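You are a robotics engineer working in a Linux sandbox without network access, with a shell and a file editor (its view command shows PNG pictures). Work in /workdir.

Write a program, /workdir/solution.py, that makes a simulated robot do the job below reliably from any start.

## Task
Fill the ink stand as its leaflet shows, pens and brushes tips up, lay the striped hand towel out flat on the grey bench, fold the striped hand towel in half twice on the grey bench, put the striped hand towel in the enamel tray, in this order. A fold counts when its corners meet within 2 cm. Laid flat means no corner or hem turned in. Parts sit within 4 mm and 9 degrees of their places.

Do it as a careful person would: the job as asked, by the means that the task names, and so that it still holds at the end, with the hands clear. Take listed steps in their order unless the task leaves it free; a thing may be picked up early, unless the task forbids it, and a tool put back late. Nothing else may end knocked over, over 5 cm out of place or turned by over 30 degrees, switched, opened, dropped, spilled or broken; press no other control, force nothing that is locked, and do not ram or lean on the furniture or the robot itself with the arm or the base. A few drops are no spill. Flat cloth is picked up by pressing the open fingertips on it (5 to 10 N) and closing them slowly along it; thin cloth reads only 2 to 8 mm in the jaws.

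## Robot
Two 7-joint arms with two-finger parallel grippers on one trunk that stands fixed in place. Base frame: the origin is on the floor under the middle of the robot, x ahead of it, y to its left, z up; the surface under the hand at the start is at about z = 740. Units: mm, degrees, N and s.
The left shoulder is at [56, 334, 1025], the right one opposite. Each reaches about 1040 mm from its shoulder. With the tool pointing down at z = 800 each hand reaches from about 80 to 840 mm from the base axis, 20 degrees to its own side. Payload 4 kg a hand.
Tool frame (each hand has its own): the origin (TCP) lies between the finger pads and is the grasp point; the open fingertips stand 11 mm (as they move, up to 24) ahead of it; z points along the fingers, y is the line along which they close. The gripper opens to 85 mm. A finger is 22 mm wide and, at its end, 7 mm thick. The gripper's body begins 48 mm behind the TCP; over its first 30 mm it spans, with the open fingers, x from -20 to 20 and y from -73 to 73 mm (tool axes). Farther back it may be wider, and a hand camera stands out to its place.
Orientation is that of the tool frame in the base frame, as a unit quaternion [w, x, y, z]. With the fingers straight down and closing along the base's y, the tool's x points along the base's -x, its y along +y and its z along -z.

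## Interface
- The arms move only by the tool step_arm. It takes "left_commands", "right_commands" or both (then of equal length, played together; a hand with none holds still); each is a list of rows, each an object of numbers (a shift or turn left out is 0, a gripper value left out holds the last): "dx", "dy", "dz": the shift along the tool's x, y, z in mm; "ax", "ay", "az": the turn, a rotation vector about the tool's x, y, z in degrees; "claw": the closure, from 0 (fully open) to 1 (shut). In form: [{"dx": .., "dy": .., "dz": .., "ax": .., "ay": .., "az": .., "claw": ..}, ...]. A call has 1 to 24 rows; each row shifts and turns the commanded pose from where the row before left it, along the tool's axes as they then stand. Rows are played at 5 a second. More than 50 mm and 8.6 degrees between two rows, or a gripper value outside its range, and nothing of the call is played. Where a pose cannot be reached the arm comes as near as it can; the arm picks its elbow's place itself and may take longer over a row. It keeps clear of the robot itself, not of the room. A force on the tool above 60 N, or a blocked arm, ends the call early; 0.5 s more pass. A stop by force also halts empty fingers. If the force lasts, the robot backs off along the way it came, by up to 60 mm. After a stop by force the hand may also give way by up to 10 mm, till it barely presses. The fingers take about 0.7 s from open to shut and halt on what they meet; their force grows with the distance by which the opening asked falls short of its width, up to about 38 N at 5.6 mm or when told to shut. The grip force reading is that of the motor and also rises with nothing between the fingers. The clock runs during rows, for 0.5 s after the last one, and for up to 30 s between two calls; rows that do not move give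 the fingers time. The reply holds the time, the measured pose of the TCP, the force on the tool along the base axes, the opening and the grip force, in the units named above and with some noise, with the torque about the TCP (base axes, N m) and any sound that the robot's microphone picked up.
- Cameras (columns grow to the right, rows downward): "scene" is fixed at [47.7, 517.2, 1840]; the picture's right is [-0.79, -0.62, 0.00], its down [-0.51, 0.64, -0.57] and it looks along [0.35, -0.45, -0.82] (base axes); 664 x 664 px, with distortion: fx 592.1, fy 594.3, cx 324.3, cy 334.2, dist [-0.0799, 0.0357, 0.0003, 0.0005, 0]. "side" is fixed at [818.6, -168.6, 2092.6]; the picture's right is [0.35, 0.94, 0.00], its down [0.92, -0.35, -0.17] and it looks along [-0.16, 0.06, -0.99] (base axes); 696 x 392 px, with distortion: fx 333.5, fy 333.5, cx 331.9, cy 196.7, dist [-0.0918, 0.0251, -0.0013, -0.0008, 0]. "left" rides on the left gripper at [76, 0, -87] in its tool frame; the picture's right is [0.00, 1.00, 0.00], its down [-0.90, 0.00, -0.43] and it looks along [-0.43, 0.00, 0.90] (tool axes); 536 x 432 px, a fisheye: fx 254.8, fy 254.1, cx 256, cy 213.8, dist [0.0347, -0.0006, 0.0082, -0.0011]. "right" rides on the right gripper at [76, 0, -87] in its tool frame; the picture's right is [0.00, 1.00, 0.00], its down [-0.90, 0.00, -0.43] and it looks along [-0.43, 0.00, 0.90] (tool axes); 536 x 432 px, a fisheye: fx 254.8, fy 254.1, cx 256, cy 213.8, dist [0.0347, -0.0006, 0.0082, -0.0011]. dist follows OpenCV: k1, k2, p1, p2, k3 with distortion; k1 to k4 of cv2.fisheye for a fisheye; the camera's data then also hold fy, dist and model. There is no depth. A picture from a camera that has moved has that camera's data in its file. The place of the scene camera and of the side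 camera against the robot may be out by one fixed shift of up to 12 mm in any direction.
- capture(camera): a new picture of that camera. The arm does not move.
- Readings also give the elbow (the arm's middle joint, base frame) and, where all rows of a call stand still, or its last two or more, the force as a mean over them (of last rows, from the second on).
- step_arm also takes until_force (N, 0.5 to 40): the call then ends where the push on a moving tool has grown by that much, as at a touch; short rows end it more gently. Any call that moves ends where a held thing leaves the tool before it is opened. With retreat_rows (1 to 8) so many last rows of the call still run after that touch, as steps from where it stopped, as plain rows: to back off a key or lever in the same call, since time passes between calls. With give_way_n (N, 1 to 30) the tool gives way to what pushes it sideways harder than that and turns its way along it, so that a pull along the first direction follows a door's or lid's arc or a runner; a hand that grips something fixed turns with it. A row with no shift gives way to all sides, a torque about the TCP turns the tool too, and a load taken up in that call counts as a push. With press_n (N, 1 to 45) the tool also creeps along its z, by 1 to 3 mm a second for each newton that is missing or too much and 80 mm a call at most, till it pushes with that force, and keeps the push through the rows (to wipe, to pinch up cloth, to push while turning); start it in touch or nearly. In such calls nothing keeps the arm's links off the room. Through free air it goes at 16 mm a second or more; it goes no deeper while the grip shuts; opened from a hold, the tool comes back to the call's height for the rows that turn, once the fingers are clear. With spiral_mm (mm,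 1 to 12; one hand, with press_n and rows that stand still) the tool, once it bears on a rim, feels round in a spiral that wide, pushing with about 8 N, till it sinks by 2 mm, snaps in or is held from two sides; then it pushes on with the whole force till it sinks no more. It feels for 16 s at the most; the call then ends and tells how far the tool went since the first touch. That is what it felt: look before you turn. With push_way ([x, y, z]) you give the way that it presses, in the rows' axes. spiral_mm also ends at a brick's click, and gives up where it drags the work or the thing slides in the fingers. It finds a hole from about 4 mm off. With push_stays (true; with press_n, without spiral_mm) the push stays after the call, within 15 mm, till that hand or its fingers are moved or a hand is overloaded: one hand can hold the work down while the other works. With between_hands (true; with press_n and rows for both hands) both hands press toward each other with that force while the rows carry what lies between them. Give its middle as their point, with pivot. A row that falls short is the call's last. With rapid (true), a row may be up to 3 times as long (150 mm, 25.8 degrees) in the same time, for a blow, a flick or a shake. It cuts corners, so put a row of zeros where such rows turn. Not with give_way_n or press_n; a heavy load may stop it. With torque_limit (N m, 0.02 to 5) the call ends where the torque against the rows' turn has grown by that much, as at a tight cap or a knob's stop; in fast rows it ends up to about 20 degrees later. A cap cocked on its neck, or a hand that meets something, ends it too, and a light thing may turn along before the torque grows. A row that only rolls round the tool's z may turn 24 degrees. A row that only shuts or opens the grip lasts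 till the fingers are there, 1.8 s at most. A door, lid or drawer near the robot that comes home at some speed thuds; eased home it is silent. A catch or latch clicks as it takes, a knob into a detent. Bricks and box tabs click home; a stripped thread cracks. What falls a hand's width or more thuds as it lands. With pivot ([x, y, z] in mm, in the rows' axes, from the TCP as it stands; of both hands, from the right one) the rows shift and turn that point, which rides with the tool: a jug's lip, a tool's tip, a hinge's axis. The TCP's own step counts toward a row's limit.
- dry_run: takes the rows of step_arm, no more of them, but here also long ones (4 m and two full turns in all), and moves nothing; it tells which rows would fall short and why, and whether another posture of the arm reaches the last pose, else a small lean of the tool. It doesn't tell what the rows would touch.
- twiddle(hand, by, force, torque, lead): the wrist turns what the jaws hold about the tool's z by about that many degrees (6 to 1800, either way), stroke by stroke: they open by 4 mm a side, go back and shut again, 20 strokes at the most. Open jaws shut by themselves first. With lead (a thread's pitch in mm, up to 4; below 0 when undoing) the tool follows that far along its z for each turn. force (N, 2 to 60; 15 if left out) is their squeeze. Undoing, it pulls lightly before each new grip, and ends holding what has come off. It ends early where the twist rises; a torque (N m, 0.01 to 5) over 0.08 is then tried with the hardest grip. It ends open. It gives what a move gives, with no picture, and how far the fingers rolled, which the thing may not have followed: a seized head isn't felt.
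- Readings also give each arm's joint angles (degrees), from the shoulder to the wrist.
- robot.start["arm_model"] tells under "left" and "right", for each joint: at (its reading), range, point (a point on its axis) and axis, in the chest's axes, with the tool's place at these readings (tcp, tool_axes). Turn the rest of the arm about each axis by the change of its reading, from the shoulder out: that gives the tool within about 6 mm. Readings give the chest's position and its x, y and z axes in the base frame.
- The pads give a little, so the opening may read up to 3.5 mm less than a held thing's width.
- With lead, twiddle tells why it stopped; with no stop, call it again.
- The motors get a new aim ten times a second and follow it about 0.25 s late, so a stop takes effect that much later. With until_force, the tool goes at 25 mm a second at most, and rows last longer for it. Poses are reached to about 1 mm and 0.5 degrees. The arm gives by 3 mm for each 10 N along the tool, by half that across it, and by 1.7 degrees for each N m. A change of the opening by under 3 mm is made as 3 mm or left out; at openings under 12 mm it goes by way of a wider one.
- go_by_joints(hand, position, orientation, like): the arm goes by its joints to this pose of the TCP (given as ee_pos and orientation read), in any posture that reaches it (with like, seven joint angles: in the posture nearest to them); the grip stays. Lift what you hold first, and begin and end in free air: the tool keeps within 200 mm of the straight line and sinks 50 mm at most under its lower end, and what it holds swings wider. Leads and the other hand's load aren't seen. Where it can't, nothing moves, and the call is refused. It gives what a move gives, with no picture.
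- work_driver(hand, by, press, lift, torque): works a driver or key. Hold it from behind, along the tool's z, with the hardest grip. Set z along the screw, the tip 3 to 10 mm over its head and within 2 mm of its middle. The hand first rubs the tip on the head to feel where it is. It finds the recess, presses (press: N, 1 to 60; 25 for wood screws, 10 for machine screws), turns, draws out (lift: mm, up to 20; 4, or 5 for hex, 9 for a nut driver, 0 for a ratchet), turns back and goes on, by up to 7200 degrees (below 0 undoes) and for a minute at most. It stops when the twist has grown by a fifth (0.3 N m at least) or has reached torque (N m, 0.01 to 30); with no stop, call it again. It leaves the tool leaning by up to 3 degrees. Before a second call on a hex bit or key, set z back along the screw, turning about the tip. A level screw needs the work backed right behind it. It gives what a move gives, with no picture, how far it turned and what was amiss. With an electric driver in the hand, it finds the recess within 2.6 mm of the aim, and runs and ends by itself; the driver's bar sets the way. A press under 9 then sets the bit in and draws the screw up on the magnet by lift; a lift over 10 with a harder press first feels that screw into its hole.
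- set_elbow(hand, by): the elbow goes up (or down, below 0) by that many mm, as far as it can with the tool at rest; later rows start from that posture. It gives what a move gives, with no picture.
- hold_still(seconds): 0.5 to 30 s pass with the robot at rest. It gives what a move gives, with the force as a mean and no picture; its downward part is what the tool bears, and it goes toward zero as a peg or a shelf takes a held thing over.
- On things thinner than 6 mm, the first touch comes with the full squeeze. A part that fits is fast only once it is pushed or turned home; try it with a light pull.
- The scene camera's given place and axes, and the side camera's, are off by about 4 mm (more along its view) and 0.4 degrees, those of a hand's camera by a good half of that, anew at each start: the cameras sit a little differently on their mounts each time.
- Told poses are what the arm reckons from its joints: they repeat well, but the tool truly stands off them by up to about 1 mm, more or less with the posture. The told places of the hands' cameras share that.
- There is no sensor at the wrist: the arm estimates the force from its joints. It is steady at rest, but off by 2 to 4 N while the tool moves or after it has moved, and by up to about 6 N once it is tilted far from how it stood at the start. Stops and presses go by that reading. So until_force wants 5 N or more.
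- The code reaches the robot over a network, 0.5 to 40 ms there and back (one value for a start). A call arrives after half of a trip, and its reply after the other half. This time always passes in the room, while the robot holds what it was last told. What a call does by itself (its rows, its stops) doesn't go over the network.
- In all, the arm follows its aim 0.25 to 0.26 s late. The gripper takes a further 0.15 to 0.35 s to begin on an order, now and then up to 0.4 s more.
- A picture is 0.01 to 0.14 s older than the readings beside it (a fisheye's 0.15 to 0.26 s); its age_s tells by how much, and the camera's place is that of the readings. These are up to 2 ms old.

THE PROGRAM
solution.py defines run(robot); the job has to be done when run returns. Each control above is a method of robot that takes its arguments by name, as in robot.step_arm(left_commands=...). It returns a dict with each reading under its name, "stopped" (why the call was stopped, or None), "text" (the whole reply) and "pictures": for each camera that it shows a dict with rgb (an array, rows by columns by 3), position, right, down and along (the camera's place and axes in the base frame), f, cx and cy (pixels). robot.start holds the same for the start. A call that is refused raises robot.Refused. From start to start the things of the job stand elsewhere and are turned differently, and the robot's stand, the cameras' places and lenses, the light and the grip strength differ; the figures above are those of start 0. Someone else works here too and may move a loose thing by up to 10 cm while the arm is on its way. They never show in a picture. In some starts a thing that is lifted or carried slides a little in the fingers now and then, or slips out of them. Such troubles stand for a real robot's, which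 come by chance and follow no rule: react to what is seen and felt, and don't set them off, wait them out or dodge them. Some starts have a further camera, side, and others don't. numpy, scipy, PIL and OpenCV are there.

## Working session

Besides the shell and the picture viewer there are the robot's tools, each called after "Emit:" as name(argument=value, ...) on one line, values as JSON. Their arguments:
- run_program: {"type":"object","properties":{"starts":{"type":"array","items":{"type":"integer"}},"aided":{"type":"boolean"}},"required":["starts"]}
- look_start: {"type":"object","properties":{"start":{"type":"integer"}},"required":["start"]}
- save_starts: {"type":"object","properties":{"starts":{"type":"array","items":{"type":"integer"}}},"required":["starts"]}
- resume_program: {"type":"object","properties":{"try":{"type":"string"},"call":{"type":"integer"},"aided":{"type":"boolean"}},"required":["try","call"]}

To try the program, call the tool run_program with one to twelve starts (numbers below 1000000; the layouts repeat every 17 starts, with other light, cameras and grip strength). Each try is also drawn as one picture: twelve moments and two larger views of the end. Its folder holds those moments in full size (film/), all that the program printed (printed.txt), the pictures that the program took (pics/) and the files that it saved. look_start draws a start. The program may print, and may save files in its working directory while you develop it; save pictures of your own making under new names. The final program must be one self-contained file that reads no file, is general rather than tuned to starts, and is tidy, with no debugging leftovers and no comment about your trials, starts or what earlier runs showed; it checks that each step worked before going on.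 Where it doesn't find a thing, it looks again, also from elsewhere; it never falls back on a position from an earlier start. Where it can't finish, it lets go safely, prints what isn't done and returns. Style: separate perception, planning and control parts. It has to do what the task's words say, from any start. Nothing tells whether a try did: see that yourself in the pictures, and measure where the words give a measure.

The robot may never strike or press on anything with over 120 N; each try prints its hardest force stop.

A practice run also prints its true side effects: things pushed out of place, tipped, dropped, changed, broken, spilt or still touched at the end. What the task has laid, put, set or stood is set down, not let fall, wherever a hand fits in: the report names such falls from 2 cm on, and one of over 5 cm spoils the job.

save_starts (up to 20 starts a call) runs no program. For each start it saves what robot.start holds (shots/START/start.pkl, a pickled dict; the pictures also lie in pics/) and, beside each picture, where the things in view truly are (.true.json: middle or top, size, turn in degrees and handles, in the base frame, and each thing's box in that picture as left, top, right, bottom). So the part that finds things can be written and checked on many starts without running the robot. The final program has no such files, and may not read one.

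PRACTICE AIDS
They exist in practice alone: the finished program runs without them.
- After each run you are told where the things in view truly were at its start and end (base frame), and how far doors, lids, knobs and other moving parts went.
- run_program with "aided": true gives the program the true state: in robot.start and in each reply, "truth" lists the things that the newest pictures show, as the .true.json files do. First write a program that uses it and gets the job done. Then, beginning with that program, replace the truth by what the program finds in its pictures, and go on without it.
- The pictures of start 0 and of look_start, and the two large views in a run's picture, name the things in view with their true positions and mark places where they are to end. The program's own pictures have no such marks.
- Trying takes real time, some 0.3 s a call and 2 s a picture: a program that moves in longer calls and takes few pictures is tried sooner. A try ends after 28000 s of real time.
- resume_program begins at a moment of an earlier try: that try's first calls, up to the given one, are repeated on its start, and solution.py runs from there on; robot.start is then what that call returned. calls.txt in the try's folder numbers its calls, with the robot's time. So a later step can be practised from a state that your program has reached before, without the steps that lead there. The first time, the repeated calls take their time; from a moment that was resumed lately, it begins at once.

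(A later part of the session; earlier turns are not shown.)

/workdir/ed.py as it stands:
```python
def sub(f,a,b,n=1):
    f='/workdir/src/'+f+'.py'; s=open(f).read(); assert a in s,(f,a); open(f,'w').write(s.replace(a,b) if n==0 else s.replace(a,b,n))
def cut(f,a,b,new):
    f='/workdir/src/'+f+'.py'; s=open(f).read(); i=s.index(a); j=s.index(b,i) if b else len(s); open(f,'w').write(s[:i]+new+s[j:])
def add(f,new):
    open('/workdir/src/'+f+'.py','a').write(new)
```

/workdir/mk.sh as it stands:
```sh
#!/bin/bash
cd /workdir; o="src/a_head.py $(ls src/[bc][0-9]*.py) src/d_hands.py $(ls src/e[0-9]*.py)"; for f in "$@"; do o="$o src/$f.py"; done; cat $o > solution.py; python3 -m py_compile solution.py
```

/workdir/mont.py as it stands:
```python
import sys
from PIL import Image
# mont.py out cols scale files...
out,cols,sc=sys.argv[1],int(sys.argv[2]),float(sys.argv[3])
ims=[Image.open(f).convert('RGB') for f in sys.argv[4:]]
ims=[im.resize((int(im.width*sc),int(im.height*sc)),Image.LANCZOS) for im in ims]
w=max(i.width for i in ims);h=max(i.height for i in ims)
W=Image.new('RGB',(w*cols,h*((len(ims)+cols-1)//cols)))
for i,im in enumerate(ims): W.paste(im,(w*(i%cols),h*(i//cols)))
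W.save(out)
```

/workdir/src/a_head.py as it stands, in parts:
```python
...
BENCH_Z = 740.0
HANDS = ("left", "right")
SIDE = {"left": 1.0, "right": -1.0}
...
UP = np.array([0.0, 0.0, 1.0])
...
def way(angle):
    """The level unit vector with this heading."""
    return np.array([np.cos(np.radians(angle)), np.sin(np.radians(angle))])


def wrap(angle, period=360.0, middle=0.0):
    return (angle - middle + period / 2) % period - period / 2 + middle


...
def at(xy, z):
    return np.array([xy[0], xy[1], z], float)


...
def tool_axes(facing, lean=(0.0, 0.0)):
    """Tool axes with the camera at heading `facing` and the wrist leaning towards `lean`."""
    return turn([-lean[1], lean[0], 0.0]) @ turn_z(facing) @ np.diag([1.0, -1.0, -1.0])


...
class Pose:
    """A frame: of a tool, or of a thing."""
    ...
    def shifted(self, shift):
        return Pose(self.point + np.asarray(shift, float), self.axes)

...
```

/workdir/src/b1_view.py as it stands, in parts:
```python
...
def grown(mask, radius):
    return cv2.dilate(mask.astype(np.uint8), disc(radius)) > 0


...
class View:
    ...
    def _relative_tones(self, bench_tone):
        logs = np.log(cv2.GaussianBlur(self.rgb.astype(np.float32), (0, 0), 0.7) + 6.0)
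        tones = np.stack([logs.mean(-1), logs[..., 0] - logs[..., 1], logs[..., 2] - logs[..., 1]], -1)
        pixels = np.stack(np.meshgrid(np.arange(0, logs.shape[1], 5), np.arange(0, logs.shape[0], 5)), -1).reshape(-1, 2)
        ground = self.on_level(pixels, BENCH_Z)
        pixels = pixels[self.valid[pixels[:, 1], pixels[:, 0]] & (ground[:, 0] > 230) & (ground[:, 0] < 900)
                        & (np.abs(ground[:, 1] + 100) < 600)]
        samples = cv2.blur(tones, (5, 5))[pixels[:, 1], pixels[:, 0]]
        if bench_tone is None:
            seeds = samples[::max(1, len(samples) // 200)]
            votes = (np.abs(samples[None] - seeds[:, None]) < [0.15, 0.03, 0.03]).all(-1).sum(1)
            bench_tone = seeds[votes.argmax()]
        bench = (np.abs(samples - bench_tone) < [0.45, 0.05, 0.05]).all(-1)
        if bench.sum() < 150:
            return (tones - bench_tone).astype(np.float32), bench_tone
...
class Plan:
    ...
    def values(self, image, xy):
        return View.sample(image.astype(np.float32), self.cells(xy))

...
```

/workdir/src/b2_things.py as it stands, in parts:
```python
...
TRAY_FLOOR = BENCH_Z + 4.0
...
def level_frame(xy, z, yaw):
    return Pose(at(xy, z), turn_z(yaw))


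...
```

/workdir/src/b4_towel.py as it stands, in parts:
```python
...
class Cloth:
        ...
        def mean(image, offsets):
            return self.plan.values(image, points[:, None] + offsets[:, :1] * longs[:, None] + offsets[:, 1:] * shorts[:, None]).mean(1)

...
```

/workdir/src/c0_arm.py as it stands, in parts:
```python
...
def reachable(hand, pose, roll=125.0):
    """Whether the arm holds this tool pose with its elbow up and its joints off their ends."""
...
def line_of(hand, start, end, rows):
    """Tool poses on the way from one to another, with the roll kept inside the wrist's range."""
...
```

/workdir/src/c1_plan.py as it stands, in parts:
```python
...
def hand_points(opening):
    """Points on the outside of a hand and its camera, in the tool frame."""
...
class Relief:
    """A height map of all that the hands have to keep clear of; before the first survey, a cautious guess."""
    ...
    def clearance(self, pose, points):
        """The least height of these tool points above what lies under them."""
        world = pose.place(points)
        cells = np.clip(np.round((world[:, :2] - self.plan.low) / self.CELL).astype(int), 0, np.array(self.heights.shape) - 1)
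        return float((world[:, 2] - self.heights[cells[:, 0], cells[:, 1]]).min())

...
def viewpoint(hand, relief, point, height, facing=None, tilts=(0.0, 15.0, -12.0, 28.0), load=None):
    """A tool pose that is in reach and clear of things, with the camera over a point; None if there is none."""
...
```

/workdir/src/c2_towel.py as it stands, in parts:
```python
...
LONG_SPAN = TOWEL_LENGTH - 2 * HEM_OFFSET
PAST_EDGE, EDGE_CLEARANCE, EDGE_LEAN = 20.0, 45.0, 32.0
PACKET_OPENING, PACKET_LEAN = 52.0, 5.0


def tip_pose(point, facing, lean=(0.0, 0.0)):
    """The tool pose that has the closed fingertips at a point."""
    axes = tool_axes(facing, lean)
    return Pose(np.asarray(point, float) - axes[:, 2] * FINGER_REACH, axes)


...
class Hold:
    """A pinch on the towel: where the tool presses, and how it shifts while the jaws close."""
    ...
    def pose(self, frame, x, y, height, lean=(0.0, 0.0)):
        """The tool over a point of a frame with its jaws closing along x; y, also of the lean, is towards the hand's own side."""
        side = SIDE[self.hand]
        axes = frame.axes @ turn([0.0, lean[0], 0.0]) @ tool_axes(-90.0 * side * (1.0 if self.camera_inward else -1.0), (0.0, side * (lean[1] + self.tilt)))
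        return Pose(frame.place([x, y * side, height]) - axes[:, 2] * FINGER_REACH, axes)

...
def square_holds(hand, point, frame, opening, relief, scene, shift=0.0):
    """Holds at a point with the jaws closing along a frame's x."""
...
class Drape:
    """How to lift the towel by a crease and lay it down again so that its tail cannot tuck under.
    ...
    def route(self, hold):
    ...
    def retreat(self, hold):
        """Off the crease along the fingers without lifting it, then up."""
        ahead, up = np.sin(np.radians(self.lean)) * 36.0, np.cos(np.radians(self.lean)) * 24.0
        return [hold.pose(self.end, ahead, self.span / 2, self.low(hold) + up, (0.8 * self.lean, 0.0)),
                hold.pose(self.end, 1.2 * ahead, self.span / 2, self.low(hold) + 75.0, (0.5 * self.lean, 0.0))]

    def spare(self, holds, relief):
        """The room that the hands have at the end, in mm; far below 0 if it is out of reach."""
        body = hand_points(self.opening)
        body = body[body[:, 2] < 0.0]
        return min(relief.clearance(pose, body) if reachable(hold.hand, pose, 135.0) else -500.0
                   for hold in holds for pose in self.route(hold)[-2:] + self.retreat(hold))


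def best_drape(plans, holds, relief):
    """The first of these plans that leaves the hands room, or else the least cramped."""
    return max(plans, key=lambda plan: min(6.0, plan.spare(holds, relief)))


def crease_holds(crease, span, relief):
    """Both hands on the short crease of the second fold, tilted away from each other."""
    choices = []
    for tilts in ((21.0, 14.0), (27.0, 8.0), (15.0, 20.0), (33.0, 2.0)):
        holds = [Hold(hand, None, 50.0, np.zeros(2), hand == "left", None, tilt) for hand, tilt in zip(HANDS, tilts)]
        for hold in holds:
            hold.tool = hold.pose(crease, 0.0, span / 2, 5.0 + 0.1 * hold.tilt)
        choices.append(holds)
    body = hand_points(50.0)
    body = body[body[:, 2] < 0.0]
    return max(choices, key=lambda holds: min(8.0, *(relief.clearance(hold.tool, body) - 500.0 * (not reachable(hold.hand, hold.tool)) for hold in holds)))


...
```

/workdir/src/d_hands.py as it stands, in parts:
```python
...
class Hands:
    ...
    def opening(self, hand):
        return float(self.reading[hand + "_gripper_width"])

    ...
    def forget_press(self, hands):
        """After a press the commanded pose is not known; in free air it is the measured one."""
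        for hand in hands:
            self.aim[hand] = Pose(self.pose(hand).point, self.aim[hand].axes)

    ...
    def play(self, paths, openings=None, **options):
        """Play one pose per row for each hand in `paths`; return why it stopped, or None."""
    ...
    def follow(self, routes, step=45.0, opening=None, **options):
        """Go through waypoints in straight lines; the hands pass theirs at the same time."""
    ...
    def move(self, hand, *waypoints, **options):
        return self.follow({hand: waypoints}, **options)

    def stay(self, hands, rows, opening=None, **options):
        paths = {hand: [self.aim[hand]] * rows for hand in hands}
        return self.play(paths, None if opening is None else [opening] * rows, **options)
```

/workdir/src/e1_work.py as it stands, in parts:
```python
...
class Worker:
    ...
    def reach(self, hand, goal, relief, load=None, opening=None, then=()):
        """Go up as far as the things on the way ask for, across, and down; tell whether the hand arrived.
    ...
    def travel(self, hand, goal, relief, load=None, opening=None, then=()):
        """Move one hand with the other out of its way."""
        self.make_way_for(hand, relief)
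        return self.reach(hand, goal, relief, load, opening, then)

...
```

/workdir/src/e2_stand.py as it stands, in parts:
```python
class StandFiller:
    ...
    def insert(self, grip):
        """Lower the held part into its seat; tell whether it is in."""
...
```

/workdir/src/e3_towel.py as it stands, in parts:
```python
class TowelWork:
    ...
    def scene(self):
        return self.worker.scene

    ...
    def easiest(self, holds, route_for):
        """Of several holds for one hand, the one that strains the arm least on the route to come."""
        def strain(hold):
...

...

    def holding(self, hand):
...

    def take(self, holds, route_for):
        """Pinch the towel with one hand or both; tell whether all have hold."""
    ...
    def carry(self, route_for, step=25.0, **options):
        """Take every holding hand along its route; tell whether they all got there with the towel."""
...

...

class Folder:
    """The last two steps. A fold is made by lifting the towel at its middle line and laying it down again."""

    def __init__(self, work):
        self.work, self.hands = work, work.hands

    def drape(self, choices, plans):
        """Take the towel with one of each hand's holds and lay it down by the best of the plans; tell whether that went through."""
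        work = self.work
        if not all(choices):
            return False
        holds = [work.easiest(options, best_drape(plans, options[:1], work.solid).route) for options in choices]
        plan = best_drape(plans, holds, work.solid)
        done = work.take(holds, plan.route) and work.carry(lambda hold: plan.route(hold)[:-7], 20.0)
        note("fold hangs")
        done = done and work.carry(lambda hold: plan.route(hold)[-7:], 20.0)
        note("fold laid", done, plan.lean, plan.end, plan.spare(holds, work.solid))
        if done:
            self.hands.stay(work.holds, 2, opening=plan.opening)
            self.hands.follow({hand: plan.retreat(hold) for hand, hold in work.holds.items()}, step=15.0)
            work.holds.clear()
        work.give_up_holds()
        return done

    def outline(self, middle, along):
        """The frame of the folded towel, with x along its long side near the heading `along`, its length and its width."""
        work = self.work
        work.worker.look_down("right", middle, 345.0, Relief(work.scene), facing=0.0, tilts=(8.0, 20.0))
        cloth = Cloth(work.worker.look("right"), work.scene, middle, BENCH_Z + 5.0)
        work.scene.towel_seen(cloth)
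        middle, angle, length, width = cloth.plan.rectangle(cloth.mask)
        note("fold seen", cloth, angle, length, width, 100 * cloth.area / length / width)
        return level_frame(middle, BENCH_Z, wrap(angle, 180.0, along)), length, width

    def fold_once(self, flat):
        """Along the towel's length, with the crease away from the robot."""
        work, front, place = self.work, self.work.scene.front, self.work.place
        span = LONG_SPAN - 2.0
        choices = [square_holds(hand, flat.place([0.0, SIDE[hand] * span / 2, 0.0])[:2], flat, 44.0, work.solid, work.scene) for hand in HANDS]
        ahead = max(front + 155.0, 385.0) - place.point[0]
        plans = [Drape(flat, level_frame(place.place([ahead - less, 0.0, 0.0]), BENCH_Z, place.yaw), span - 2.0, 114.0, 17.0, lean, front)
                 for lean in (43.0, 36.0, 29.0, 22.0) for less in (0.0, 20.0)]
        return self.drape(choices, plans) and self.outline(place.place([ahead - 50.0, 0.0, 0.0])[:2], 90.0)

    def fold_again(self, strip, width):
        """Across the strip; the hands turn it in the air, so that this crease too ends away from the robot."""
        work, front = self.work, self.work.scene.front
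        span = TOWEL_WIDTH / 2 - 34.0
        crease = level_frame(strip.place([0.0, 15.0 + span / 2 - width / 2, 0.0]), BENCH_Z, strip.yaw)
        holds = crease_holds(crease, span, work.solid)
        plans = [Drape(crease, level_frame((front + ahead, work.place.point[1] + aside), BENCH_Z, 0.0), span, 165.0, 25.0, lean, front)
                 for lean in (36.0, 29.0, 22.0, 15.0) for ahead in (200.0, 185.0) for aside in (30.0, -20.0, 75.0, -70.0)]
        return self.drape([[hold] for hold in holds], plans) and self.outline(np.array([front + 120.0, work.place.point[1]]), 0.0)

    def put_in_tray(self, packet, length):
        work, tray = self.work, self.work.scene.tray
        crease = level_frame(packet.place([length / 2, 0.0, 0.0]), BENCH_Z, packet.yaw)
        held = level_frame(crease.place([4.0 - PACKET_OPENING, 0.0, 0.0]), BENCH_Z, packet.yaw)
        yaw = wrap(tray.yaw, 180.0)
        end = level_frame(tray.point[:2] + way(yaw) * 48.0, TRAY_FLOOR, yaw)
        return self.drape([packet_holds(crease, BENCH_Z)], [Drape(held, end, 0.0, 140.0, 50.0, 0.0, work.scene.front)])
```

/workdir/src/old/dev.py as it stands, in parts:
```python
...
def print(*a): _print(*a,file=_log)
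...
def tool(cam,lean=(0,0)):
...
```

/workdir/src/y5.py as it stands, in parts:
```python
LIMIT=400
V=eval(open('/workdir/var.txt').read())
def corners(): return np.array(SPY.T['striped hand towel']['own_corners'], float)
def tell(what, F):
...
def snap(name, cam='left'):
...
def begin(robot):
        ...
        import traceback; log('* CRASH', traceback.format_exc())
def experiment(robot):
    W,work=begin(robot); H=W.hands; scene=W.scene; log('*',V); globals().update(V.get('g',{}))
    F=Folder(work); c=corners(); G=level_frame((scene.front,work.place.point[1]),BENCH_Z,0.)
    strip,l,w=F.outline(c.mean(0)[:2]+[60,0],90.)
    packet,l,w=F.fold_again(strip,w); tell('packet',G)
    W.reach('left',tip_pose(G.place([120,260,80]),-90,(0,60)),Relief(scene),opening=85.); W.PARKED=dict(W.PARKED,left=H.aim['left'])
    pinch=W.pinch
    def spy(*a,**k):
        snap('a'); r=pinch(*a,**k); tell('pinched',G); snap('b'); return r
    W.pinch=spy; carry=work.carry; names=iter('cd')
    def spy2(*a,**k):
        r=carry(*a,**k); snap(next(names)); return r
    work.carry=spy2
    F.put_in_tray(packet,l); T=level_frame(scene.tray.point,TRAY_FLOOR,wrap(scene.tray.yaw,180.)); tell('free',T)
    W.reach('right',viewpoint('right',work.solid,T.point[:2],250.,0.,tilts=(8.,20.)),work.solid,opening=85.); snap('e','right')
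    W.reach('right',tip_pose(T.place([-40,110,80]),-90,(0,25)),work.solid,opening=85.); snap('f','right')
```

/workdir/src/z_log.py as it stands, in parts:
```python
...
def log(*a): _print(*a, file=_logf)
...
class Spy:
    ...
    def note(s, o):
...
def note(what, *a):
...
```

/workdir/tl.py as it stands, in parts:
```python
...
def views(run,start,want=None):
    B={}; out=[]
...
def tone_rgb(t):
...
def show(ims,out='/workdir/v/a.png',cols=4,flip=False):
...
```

```bash
cd /workdir; cat > /tmp/e1.py <<'EOF'
import sys; sys.path.insert(0,'/workdir')
from ed import *
cut('c2_towel','def crease_holds',None,'''def tent_holds(crease, relief):
    """For the second fold. The right hand pinches at the folded edge, where both layers move as one, and raises them
    into a tent; the left closes on the tent's other end. Their wrists tilt away from each other."""
    body = hand_points(50.0)
    body = body[body[:, 2] < 0.0]

    def pair(left_tilt, right_tilt):
        left, right = Hold("left", None, 60.0, np.zeros(2), True, None, left_tilt), Hold("right", None, 50.0, np.zeros(2), False, None, right_tilt)
        left.tool = left.pose(crease, 0.0, TENT_SPAN, TENT_HEIGHT - TENT_SLOPE)
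        right.tool = right.pose(crease, 0.0, 0.0, TENT_HEIGHT)
        return left, right

    return max((pair(*tilts) for tilts in ((26.0, 16.0), (20.0, 22.0), (32.0, 9.0))),
               key=lambda holds: min(8.0, *(relief.clearance(hold.tool, body) - 500.0 * (not reachable(hold.hand, hold.tool)) for hold in holds)))


def pushing_poses(packet, length, shift):
    """The open fingertips on the bench behind the folded towel, and where they have pushed it by `shift`."""
    axes = tool_axes(packet.yaw)
    return [Pose(packet.place([length / 2 + behind, 0.0, 25.0]), axes) for behind in (21.0, 11.0 - shift)]


def tail_route(hold, edge):
    """In front of the bench one finger dips under the overhanging tail and lifts it; then the other closes on it."""
    def lower_tip(x, z, opening):
        short = hold.pose(edge, x, 0.0, z, (-TAIL_LEAN, 0.0))
        across = np.array([np.cos(np.radians(TAIL_LEAN)), 0.0, np.sin(np.radians(TAIL_LEAN))])
        return short.shifted(across * opening / 2 + short.axes[:, 2] * 13.0 * (opening / 85.0) ** 3)

    return [lower_tip(x, z, hold.opening) for x, z in ((-45.0, 30.0), (-42.0, -26.0), (-6.0, -26.0), (-5.0, 5.0))] + [lower_tip(-1.0, 7.0, 0.0)]
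''')
sub('c2_towel','PACKET_OPENING, PACKET_LEAN = 52.0, 5.0\n','TENT_HEIGHT, TENT_SPAN, TENT_SLOPE = 85.0, 84.0, 42.0\nTAIL_OVERHANG, TAIL_LEAN = 24.0, 42.0\n')
cut('e3_towel','class Folder','    def outline','''class Folder:
    """The last two steps. A fold is made by lifting the towel at its middle line and laying it down again."""

    def __init__(self, work):
        self.work, self.hands = work, work.hands

    def drape(self, plan):
        """Lay down what the hands hold and let go; tell whether that went through."""
        work = self.work
        done = work.carry(lambda hold: plan.route(hold)[:-7], 20.0)
        note("fold hangs")
        done = done and work.carry(lambda hold: plan.route(hold)[-7:], 20.0)
        note("fold laid", done, plan.lean, plan.end, plan.spare(work.holds.values(), work.solid))
        if done:
            self.hands.stay(work.holds, 2, opening=plan.opening)
            self.hands.follow({hand: plan.retreat(hold) for hand, hold in work.holds.items()}, step=15.0)
            work.holds.clear()
        return done

''')
cut('e3_towel','    def fold_once',None,'''    def fold_once(self, flat):
        """Along the towel's length, with the crease away from the robot."""
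        work, front, place = self.work, self.work.scene.front, self.work.place
        span = LONG_SPAN - 2.0
        choices = [square_holds(hand, flat.place([0.0, SIDE[hand] * span / 2, 0.0])[:2], flat, 44.0, work.solid, work.scene) for hand in HANDS]
        if not all(choices):
            return None
        ahead = max(front + 155.0, 385.0) - place.point[0]
        plans = [Drape(flat, level_frame(place.place([ahead - less, 0.0, 0.0]), BENCH_Z, place.yaw), span - 2.0, 114.0, 17.0, lean, front)
                 for lean in (43.0, 36.0, 29.0, 22.0) for less in (0.0, 20.0)]
        holds = [work.easiest(options, best_drape(plans, options[:1], work.solid).route) for options in choices]
        plan = best_drape(plans, holds, work.solid)
        return work.take(holds, plan.route) and self.drape(plan) and self.outline(place.place([ahead - 50.0, 0.0, 0.0])[:2], 90.0)

    def fold_again(self, strip, width):
        """Across the strip; the hands turn it in the air, so that this crease too ends away from the robot."""
        work, hands, front = self.work, self.hands, self.work.scene.front
        corner = level_frame(strip.place([0.0, 15.0 - width / 2, 0.0]), BENCH_Z, strip.yaw)
        left, right = tent_holds(corner, work.solid)
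        span = np.hypot(TENT_SPAN, TENT_SLOPE) - 2.0
        side = max(work.place.point[1], -55.0)
        plan = best_drape([Drape(corner.shifted(corner.axes[:, 1] * span / 2), level_frame((front + ahead, side + aside), BENCH_Z, 0.0), span, 160.0, 25.0, lean, front)
                           for lean in (36.0, 29.0, 22.0, 15.0) for ahead in (178.0,) for aside in (0.0, 30.0)], [left, right], work.solid)
        pinch = Hold("right", tip_pose(at(corner.point, BENCH_Z + 5.0), strip.yaw - 90.0), right.opening, np.zeros(2), False, None, right.tilt)
        if not (work.take([pinch], lambda hold: [right.tool, *plan.route(hold)]) and work.carry(lambda hold: [right.tool], 12.0)):
            return None
        note("fold tent")
        aside = left.tool.shifted(corner.axes[:, 1] * 45.0 + UP * 40.0)
        if not work.worker.reach("left", aside, Relief(work.scene), opening=left.opening, then=[left.tool, *plan.route(left)]):
            return None
        snap('a')
        hands.move("left", left.tool, step=20.0)
        snap('b')
        hands.stay(["left"], 4, opening=0.0)
        work.holds["left"] = left
        note("fold held", hands.opening("left"), hands.opening("right"))
        return work.holding("left") and self.drape(plan) and self.outline(plan.end.place([-75.0, 0.0, 0.0])[:2], 0.0)

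    def push(self, packet, length, shift):
        """Push the folded towel along its length towards the robot."""
        work, hands = self.work, self.hands
        start, end = pushing_poses(packet, length, shift)
        if work.worker.travel("right", start.shifted(UP * 30.0), work.solid, opening=60.0, then=[start, end]):
            hands.move("right", start, until_force=8.0)
            hands.stay(["right"], 3, press_n=5.0)
            hands.move("right", hands.aim["right"].shifted(end.point - start.point), step=6.0, press_n=5.0)
            hands.move("right", hands.aim["right"].shifted(packet.axes[:, 0] * 12.0 + UP * 8.0), hands.aim["right"].shifted(packet.axes[:, 0] * 14.0 + UP * 45.0), step=15.0)
            hands.forget_press(["right"])

    def put_in_tray(self, packet, length):
        """The folded towel is carried by its open end, so that its layers cannot shift."""
        work, hands, tray, front = self.work, self.hands, self.work.scene.tray, self.work.scene.front
        tail = packet.place([-length / 2, 0.0, 0.0])
        self.push(packet, length, tail[0] - front + TAIL_OVERHANG)
        note("fold pushed")
        hold = Hold("right", None, 66.0, np.zeros(2))
        *approach, shut = tail_route(hold, level_frame((front, tail[1]), BENCH_Z, 0.0))
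        yaw = wrap(tray.yaw, 180.0)
        plan = best_drape([Drape(level_frame((front + 40.0, tail[1]), BENCH_Z, 0.0), level_frame(tray.point[:2] + way(yaw) * 68.0, TRAY_FLOOR, yaw), 0.0, 165.0, 25.0, lean, front)
                           for lean in (36.0, 29.0, 22.0, 15.0)], [hold], work.solid)
        if not work.worker.travel("right", approach[0], Relief(work.scene), opening=hold.opening, then=[*approach[1:], *plan.route(hold)[:1]]):
            return False
        hands.move("right", *approach[1:3], step=15.0)
        snap('c')
        hands.move("right", approach[3], step=8.0)
        snap('d')
        hands.play({"right": line_of("right", approach[3], shut, 8) + [shut] * 2}, np.r_[np.linspace(hold.opening, 0.0, 8), 0.0, 0.0])
        snap('e')
        work.holds["right"] = hold
        note("fold held", hands.opening("right"))
        return work.holding("right") and self.drape(plan)
''')
s=open('/workdir/src/y5.py').read()
i=s.index('def experiment')
s=s[:i]+'''def experiment(robot):
    W,work=begin(robot); H=W.hands; scene=W.scene; log('*',V); globals().update(V.get('g',{}))
    F=Folder(work); c=corners(); G=level_frame((scene.front,work.place.point[1]),BENCH_Z,0.)
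    strip,l,w=F.outline(c.mean(0)[:2]+[60,0],90.)
    packet,l,w=F.fold_again(strip,w); tell('packet',G)
    W.reach('left',tip_pose(G.place([0,230,60]),-90,(0,60)),Relief(scene),opening=85.); W.PARKED=dict(W.PARKED,left=H.aim['left'])
    F.put_in_tray(packet,l); T=level_frame(scene.tray.point,TRAY_FLOOR,wrap(scene.tray.yaw,180.)); tell('free',T)
    W.reach('right',viewpoint('right',work.solid,T.point[:2],250.,0.,tilts=(8.,20.)),work.solid,opening=85.); snap('f','right')
'''
open('/workdir/src/y5.py','w').write(s)
EOF
python3 /tmp/e1.py; echo "{}" > var.txt; ./mk.sh z_log y5
```

```text
(no output)
```

Emit:
resume_program(try="024_start32", call=77, aided=true)

```text
start 32: the program ran to its end; ended at 281 s after 58 calls; force stops 0; side effects: none; picture: runs/031_start32/film.png
truly, at the start (base frame, mm): ink stand middle [677.0, -92.0, 753.0], turned -103.0 degrees; black ink bottle middle [648.0, 216.0, 776.0], turned -166.0 degrees; red ink bottle middle [654.0, 301.0, 776.0], turned 132.0 degrees; blue ink bottle middle [670.0, 128.0, 767.0], turned 129.0 degrees; rinsing pot middle [595.0, 82.0, 766.0], turned 118.0 degrees; green dip pen middle [452.0, 270.0, 764.0], turned -1.0 degrees; orange dip pen middle [366.0, 270.0, 764.0], turned -1.0 degrees; purple ink brush middle [495.0, 269.0, 764.0], turned -1.0 degrees; yellow ink brush middle [409.0, 270.0, 764.0], turned -1.0 degrees; striped hand towel middle [549.0, -81.0, 761.0], its own corners [[499.0, -171.0, 743.0], [492.0, -28.0, 741.0], [521.0, -72.0, 787.0], [620.0, -167.0, 778.0]], 26% lying open; grey bench top [686.0, -66.0, 740.0], turned -90.0 degrees; towel tray top [484.0, -349.0, 744.0], turned -89.0 degrees; pen board middle [498.0, 269.0, 749.0], turned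 -91.0 degrees; enamel tray middle [484.0, -349.0, 752.0], turned -89.0 degrees
truly, at the end (base frame, mm): ink stand middle [677.0, -92.0, 753.0], turned -103.0 degrees; black ink bottle middle [648.0, 216.0, 776.0], turned -166.0 degrees; red ink bottle middle [654.0, 301.0, 776.0], turned 132.0 degrees; blue ink bottle middle [670.0, 128.0, 767.0], turned 129.0 degrees; rinsing pot middle [595.0, 82.0, 766.0], turned 118.0 degrees; green dip pen middle [452.0, 270.0, 764.0], turned -1.0 degrees; orange dip pen middle [366.0, 270.0, 764.0], turned -1.0 degrees; purple ink brush middle [495.0, 269.0, 764.0], turned -1.0 degrees; yellow ink brush middle [409.0, 270.0, 764.0], turned -1.0 degrees; striped hand towel middle [470.0, -352.0, 749.0], its own corners [[554.0, -278.0, 745.0], [448.0, -258.0, 753.0], [539.0, -270.0, 746.0], [553.0, -279.0, 747.0]], 31% lying open; grey bench top [686.0, -66.0, 740.0], turned -90.0 degrees; towel tray top [484.0, -349.0, 744.0], turned -89.0 degrees; enamel tray middle [484.0, -349.0, 752.0], turned -89.0 degrees; pen board middle [498.0, 269.0, 749.0], turned -91.0 degrees
```

```bash
cd /workdir; d=runs/031_start32; grep -v strain $d/log.txt | cut -c1-200 | grep -v ' cap ' | tail -48; python3 mont.py v/m.png 3 0.9 $d/[a-f].jpg
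```

```text
* #11 t183 took {'right': (4.5, None)} r->c1:190 | open 0.48 top 28 z [2 3 1 1]
  #12 t185 R 7 [483.6 -36.2 848.4] w4.5 F [-1.1  1.   0.5]  
* #12 t185 fold tent meet [  3   6 277 280 283 274] | open 0.37 top 101 z [2 3 1 1]
  #13 t190 go_by_joints left [ 19.4  20.5  -0.5 102.9  14.7  54.5 -24.7] [ 18.2  20.7  -1.9 102.6  15.2  54.9 -24.7] None
  #14 t194 go_by_joints left [ 85.4  33.3  22.9 113.6  25.9  28.1 -91.5] [ 84.9  33.2  22.3 113.4  26.2  28.5 -91.5] None
  #15 t196 L 1 [338.4 -41.9 844.9] w59.9 F [-1.   1.5  0.4]  
  #18 t198 L 4 [383.6 -40.3 804.1] w59.9 F [-1.1  1.   0.4]  
  #21 t201 L 4 [383.6 -40.2 804.4] w4.5 F [-0.9  1.3  0.3]  
* #21 t201 fold held 4.5 4.5 meet [  3   5 268 270 273 265] | open 0.36 top 100 z [2 3 1 1]
  #22 t207 L 23 [284.2  18.3 948.1] w4.5 F [0.1 0.6 0.8]  
  #22 t207 R 23 [326.5 -82.  950.3] w4.5 F [-2.2  0.   0.8]  
* #22 t207 fold hangs meet [30 14 43 21 42 30] | open 0.1 top 213 z [45 48 35 34]
  #23 t212 L 24 [468.6  18.8 788.9] w3.9 F [-1.5  0.7  0.6]  
  #23 t212 R 24 [469.5 -89.6 790.2] w3.9 F [-2.8 -0.5  0.4]  
  #24 t213 L 2 [488.6  18.6 777.2] w4.5 F [-1.9  4.9  5. ]  
  #24 t213 R 2 [488.9 -89.2 776.5] w3.9 F [-2.9 -1.1 -0.1]  
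* #24 t213 fold laid True 36.0 [476.  -37.4] 0.0 20.9 meet [ 2 12 19 15 13 20] | open 0.23 top 42 z [5 1 2 4]
  #25 t215 L 2 [488.2  18.4 778. ] w25.2 F [-2.   2.7  0.6]  
  #25 t215 R 2 [489.1 -89.1 776. ] w25.2 F [-3.3 -1.1  0.3]  
  #26 t217 L 6 [507.4  19.7 853.3] w25.2 F [ 0.7  2.9 -0.5]  
  #26 t217 R 6 [508.2 -89.6 854.5] w25.2 F [-3.  -0.2  0.9]  
  #27 t221 L 12 [ 379.9  490.  1078.6] w25.2 F [ 1.1  2.3 -0.3]  
  #28 t224 R 15 [337.8 -36.5 988.7] w85.1 F [-2.1 -0.9  0.8]  
* #32 t226 fold seen area 0.26 -12.5 183.7 140.7 90.8 meet [ 4 11 21 14 15 20] | open 0.27 top 19 z [8 1 2 4]
* packet w85.1 tip [ 44   1 225] [51 95  8] [ 70 103   1] [ 59 107   2] [51 95  4] meet [ 4 11 21 14 15 20] top 19 0.27
  #33 t231 go_by_joints left [-45.2  27.  -19.8 115.2  66.5  17.8  15.9] [-43.5  26.8 -17.7 115.2  65.9  17.2  15.9] None
  #34 t235 go_by_joints left [-52.   46.8 -26.3 137.2 131.6 -44.4 -13.5] [-50.2  45.8 -23.8 137.4 130.2 -45.8 -11.8] None
  #35 t237 L 2 [298.7 212.7 811.6] w84.8 F [-1.5  0.5  0.3]  
  #36 t240 R 7 [528.  -35.9 795.3] w60.5 F [-2.1 -0.6  0.7]  
  #37 t241 R 1 [528.5 -36.5 765.3] w60.5 F [-0.4  0.4  1.8] {'until_force': 8.0} 
  #38 t242 R 3 [528.6 -36.3 762.8] w60.5 F [-1.5  0.4  1.9] {'press_n': 5.0} 
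  #39 t245 R 11 [467.8 -22.2 759. ] w60.8 F [ 1.2 -1.4  7. ] {'press_n': 5.0} 
  #40 t247 R 4 [479.  -25.7 800.4] w60.5 F [-0.3 -0.7 -0.3]  
* #40 t247 fold pushed meet [ 4 11 21 15 15 21] | open 0.27 top 18 z [8 1 2 4]
  #41 t252 R 21 [266.3   7.2 804.6] w66.4 F [ 0.9 -2.   2.1]  
  #42 t254 R 7 [305.4   7.  749.1] w66.4 F [-1.6 -2.1  1.5]  
  #45 t256 R 4 [306.    8.  780.6] w66.4 F [-0.6 -1.2  0.4]  
  #48 t260 R 10 [282.    7.5 766. ] w3.1 F [ 1.4 -3.6  5.5]  
* #50 t261 fold held 3.1 meet [ 1 12 21 14 13 22] | open 0.26 top 26 z [5 1 2 4]
  #51 t264 R 11 [338.1   8.4 956.9] w3.1 F [-1.2 -1.   0.1]  
* #51 t264 fold hangs meet [ 10  99 116  16  20 112] | open 0.08 top 217 z [189  73 172 185]
  #52 t269 R 24 [ 265.4 -347.4  862.5] w3.1 F [-3.   0.2  1.6]  
  #53 t273 R 19 [ 565.3 -343.4  779.4] w3.1 F [-5.2  1.7  1.9]  
* #53 t273 fold laid True 36.0 [ 551.7 -343.5] 1.1 6.1 meet [  4  92 107  18  17 106] | open 0.3 top 43 z [10 13  6 12]
  #54 t275 R 2 [ 565.2 -343.3  779.6] w25.2 F [-4.4  0.9  1. ]  
  #55 t276 R 6 [ 583.7 -342.8  858.7] w25.2 F [-1.5  2.1 -0.9]  
* free w25.2 tip [93  0 92] [72 65  1] [-34  88   9] [57 74  2] [71 65  3] meet [  2  92 108  16  17 107] top 43 0.31
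  #56 t280 R 14 [ 419.7 -344.6  893.7] w85.1 F [-1.6  1.7 -1.2]  
```

View /workdir/v/m.png

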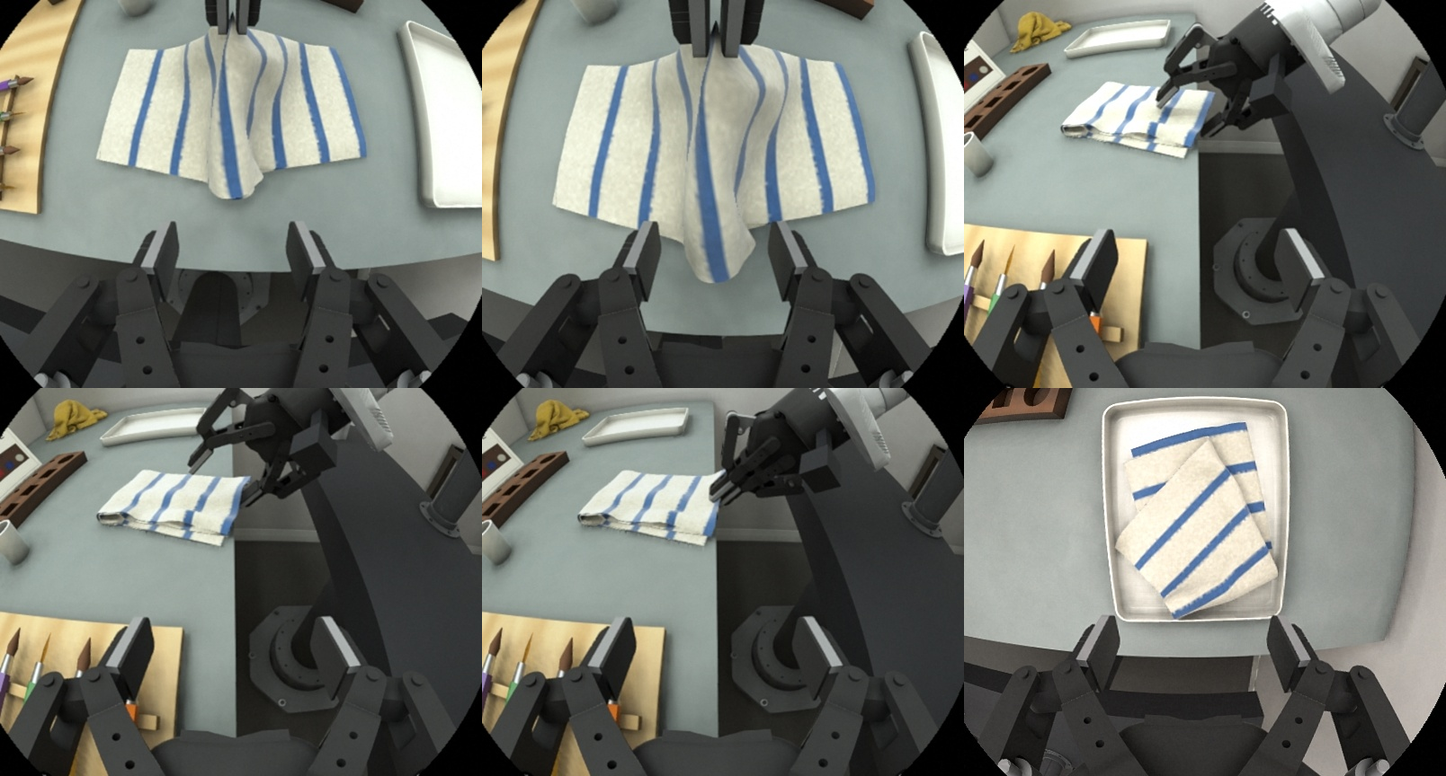

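```bash
cd /workdir
cat > /tmp/t.py <<'EOF'
exec(open('/workdir/tl.py').read())
ims=[]
for st in (11,28,12,29,46,15,32,49,45,63):
  if not os.path.exists('/workdir/runs/024_start%d'%st): continue
  V=views(24,st); first={}
  rows=[]
  for v in V:
    h=v.rec['hand']; first.setdefault(h,v.bench_tone)
    # true bench tone: mode of samples
    logs=np.log(cv2.blur(v.rgb.astype(np.float32),(5,5))+6); t=np.stack([logs.mean(-1),logs[...,0]-logs[...,1],logs[...,2]-logs[...,1]],-1)
    rows.append((v.rec['n'],h,v.bench_tone-first[h]))
    if st==29 and v.rec['n'] in (126,136): ims+= [v.rgb,tone_rgb(v.tones)]
  for h in HANDS:
    d=np.array([r[2] for r in rows if r[1]==h]); print(st,h,first[h],d.min(0),d.max(0),(np.abs(d).sum(1)==0).sum())
show(ims,cols=2)
EOF
python3 /tmp/t.py
```

```text
11 left [ 5.13 -0.03 -0.04] [-0.02  0.   -0.  ] [0.11 0.   0.  ] 1
11 right [ 4.96 -0.03 -0.03] [-0.06 -0.   -0.  ] [0.09 0.   0.  ] 1
28 left [ 5.03 -0.05 -0.04] [-0.14 -0.   -0.  ] [0.01 0.   0.  ] 1
28 right [ 5.   -0.01 -0.06] [ 0. -0. -0.] [0.07 0.   0.  ] 1
12 left [ 4.95 -0.03 -0.08] [-0.1 -0.  -0. ] [0.05 0.   0.  ] 1
12 right [ 4.9  -0.05 -0.09] [-0.05  0.   -0.  ] [0.21 0.   0.01] 1
29 left [ 5.14  0.02 -0.12] [-0.02  0.   -0.01] [0.25 0.01 0.  ] 1
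29 right [ 5.07  0.02 -0.12] [-0.15 -0.   -0.  ] [0.06 0.   0.  ] 1
46 left [ 5.06 -0.07 -0.08] [-0.14  0.   -0.  ] [0.05 0.   0.  ] 1
46 right [ 4.91  0.01 -0.1 ] [-0.01 -0.   -0.  ] [0.16 0.   0.01] 1
15 left [ 4.99 -0.06  0.01] [-0.06 -0.    0.  ] [0.12 0.   0.  ] 1
15 right [ 4.99 -0.06  0.01] [-0.05 -0.    0.  ] [0.12 0.   0.  ] 1
32 left [ 5.14 -0.08 -0.05] [-0.15 -0.    0.  ] [0.   0.   0.01] 1
32 right [ 4.97 -0.03 -0.04] [-0.03 -0.   -0.  ] [0.17 0.   0.  ] 1
45 left [ 5.23 -0.04 -0.06] [-0.12 -0.    0.  ] [0.03 0.   0.  ] 1
45 right [ 5.22 -0.05 -0.06] [-0.13 -0.   -0.  ] [0.02 0.   0.  ] 1
```

View /workdir/v/a.png

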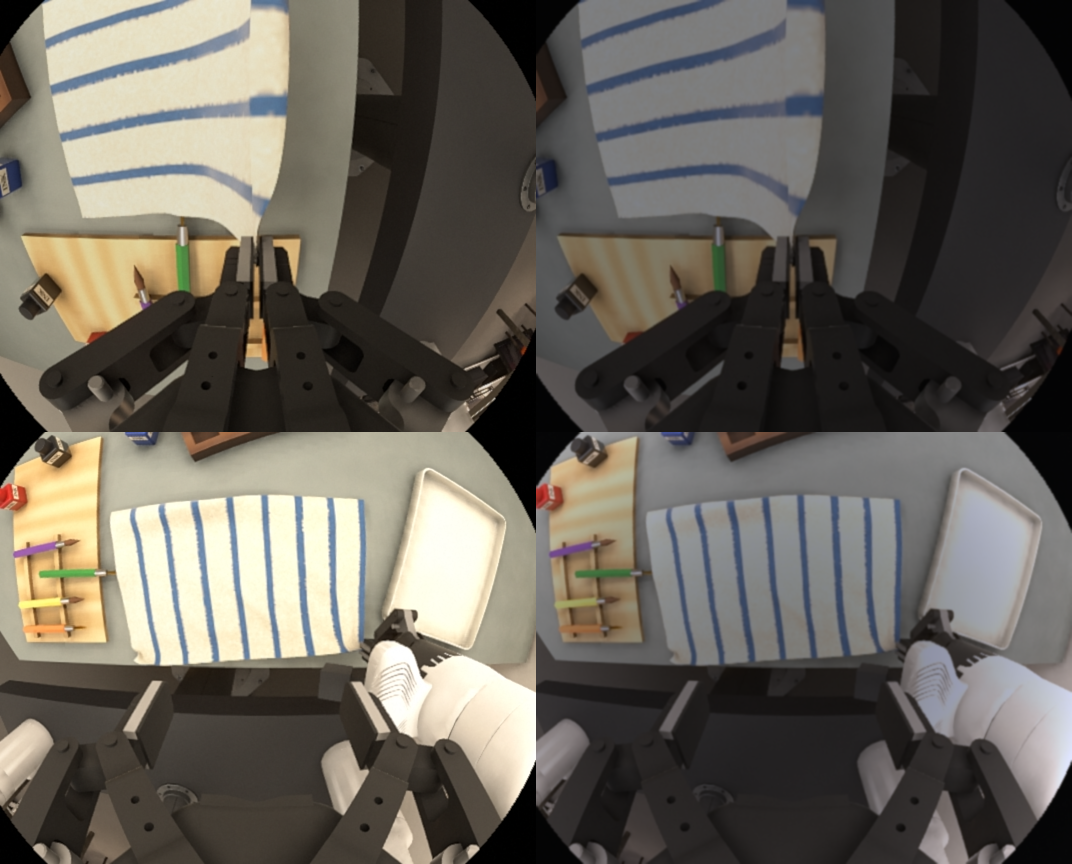

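```bash
cd /workdir; cat > /tmp/e1.py <<'EOF'
import sys; sys.path.insert(0,'/workdir')
from ed import *
sub('b1_view','''        pixels = pixels[self.valid[pixels[:, 1], pixels[:, 0]] & (ground[:, 0] > 230) & (ground[:, 0] < 900)
                        & (np.abs(ground[:, 1] + 100) < 600)]''','''        usable = self.valid & ~grown(self.rgb.max(-1) > 240, 2)
        pixels = pixels[usable[pixels[:, 1], pixels[:, 0]] & (ground[:, 0] > 230) & (ground[:, 0] < 900) & (np.abs(ground[:, 1] + 100) < 600)]''')
EOF
python3 /tmp/e1.py; cat > /tmp/t.py <<'EOF'
exec(open('/workdir/tl.py').read())
ims=[]
for v in views(24,29,lambda r:r['n'] in (126,136)): ims.append(tone_rgb(v.tones))
for v in views(24,46,lambda r:50<r['n']<75):
    t=v.rec['T']['striped hand towel']; print(v.rec['n'],v.rec['tag'],t['own_corners']); 
    if v.rec['tag'].startswith('inspect'): ims.append(v.rgb)
show(ims[:6],cols=3)
EOF
python3 /tmp/t.py; grep '^\*' runs/024_start46/log.txt | grep -v strain | cut -c1-190 | head -40
```

```text
58 inspect<run [[491.0, -338.0, 748.0], [488.0, -17.0, 741.0], [265.0, 35.0, 749.0], [237.0, -315.0, 740.0]]
61 inspect<run [[491.0, -338.0, 748.0], [488.0, -17.0, 741.0], [265.0, 35.0, 749.0], [237.0, -315.0, 740.0]]
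72 inspect<work_from_one_corner [[399.0, -406.0, 784.0], [417.0, -106.0, 744.0], [351.0, -57.0, 741.0], [402.0, -274.0, 741.0]]
* place [ 389. -143.  740.] 0.0 248.0
* #16 t25 inspect right area 0.33 S0.92 h0 f74 c3:2 S0.89 h5 f50 c0:15 | open 0.33 top 57 z [ 1  1 22  2]
* #21 t41 took {'right': (2.4, (74.0, -1.0))} r->c3:22 | open 0.32 top 57 z [ 1  1 23  1]
* #22 t46 raised | open 0.15 top 483 z [260 112 187 443]
* #22 t46 shaken | open 0.15 top 483 z [260 112 187 443]
* #29 t58 inspect left area 0.40 C0.99 h0 f78 c1:4 C0.72 h0 f36 c2:5 C0.42 h25 f42 FALSE | open 0.42 top 78 z [ 1  1  1 44]
* #35 t70 took {'left': (3.2, (36.0, -1.0))} l->c2:20 | open 0.41 top 78 z [ 1  1  3 43]
* #38 t77 stretched 317.7 | open 0.09 top 299 z [ 79  75 277 267]
* #40 t81 shaken | open 0.28 top 298 z [ 79  67 276 267]
* #43 t86 trail left area 0.33 True [146, 165, 157] | open 0.62 top 108 z [10  1 85 77]
* #45 t88 trail right area 0.36 True [144, 148, 125] | open 0.62 top 108 z [10  1 85 77]
* #48 t92 released | open 0.73 top 9 z [  9   1 -62 -94]
* #54 t104 slid | open 1.0 top 9 z [8 1 9 0]
* #61 t114 inspect right area 1.00 S0.95 h0 f78 c0:2 C0.90 h8 f78 c2:4 S0.62 h0 f78 c3:1 | open 1.0 top 9 z [8 1 9 0]
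* #67 t132 took {'right': (2.4, (78.0, -1.0))} r->c0:20 | open 0.97 top 26 z [1 1 8 1]
* #68 t137 raised | open 0.12 top 484 z [451 192  90 263]
* #68 t137 shaken | open 0.12 top 484 z [451 192  90 263]
* #75 t149 inspect left area 0.47 C0.91 h10 f78 FALSE C0.53 h15 f78 FALSE | open 0.5 top 79 z [44  4  1  1]
* #81 t164 took {'left': (3.5, (78.0, 1.0))} l->c2:15 | open 0.45 top 79 z [44  2  1  1]
* #84 t171 stretched 367.2 | open 0.21 top 313 z [268 200 252 119]
* #86 t176 shaken | open 0.25 top 313 z [268 171 251 113]
* #95 t190 inspect left area 0.53 S0.89 h0 f78 c3:6 | open 0.52 top 49 z [19  1  7  1]
* #100 t203 took {'left': (0.0, None)} l->c2:22 | open 0.54 top 49 z [19  2  3  1]
* #108 t211 inspect left area 0.54 S0.90 h8 f78 c3:6 C0.63 h0 f24 c2:4 | open 0.54 top 49 z [19  2  3  1]
* #113 t221 took {'left': (2.4, (24.0, -1.0))} l->c2:8 | open 0.53 top 49 z [19  2 10  1]
* #116 t228 stretched 425.6 | open 0.2 top 300 z [272 185 279 153]
* #118 t232 shaken | open 0.19 top 299 z [269 154 278 117]
* #131 t254 inspect right area 0.41 S0.93 h5 f50 c3:2 S0.58 h0 f76 c0:8 S0.53 h6 f62 FALSE | open 0.41 top 34 z [ 1  2 18  1]
* #136 t269 took {'right': (0.0, (50.0, -1.0))} r->c3:47 | open 0.42 top 32 z [ 4  2 17  1]
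* #145 t282 inspect right area 0.42 S0.96 h0 f42 c3:2 S0.83 h5 f78 c0:10 S0.68 h3 f72 FALSE | open 0.41 top 32 z [ 1  2 17  1]
* #151 t300 took {'right': (2.4, (42.0, -1.0))} r->c3:11 | open 0.4 top 32 z [ 1  1 17 10]
* #152 t305 raised | open 0.14 top 483 z [289 293 173 457]
* #152 t305 shaken | open 0.14 top 483 z [289 293 173 457]
* #159 t317 inspect left area 0.33 S0.88 h5 f46 c0:6 C0.80 h13 f50 c2:6 | open 0.35 top 78 z [ 1  2  1 59]
* #165 t331 took {'left': (2.7, (50.0, -1.0))} l->c2:18 | open 0.33 top 78 z [ 1  5  1 59]
* LIMIT
```

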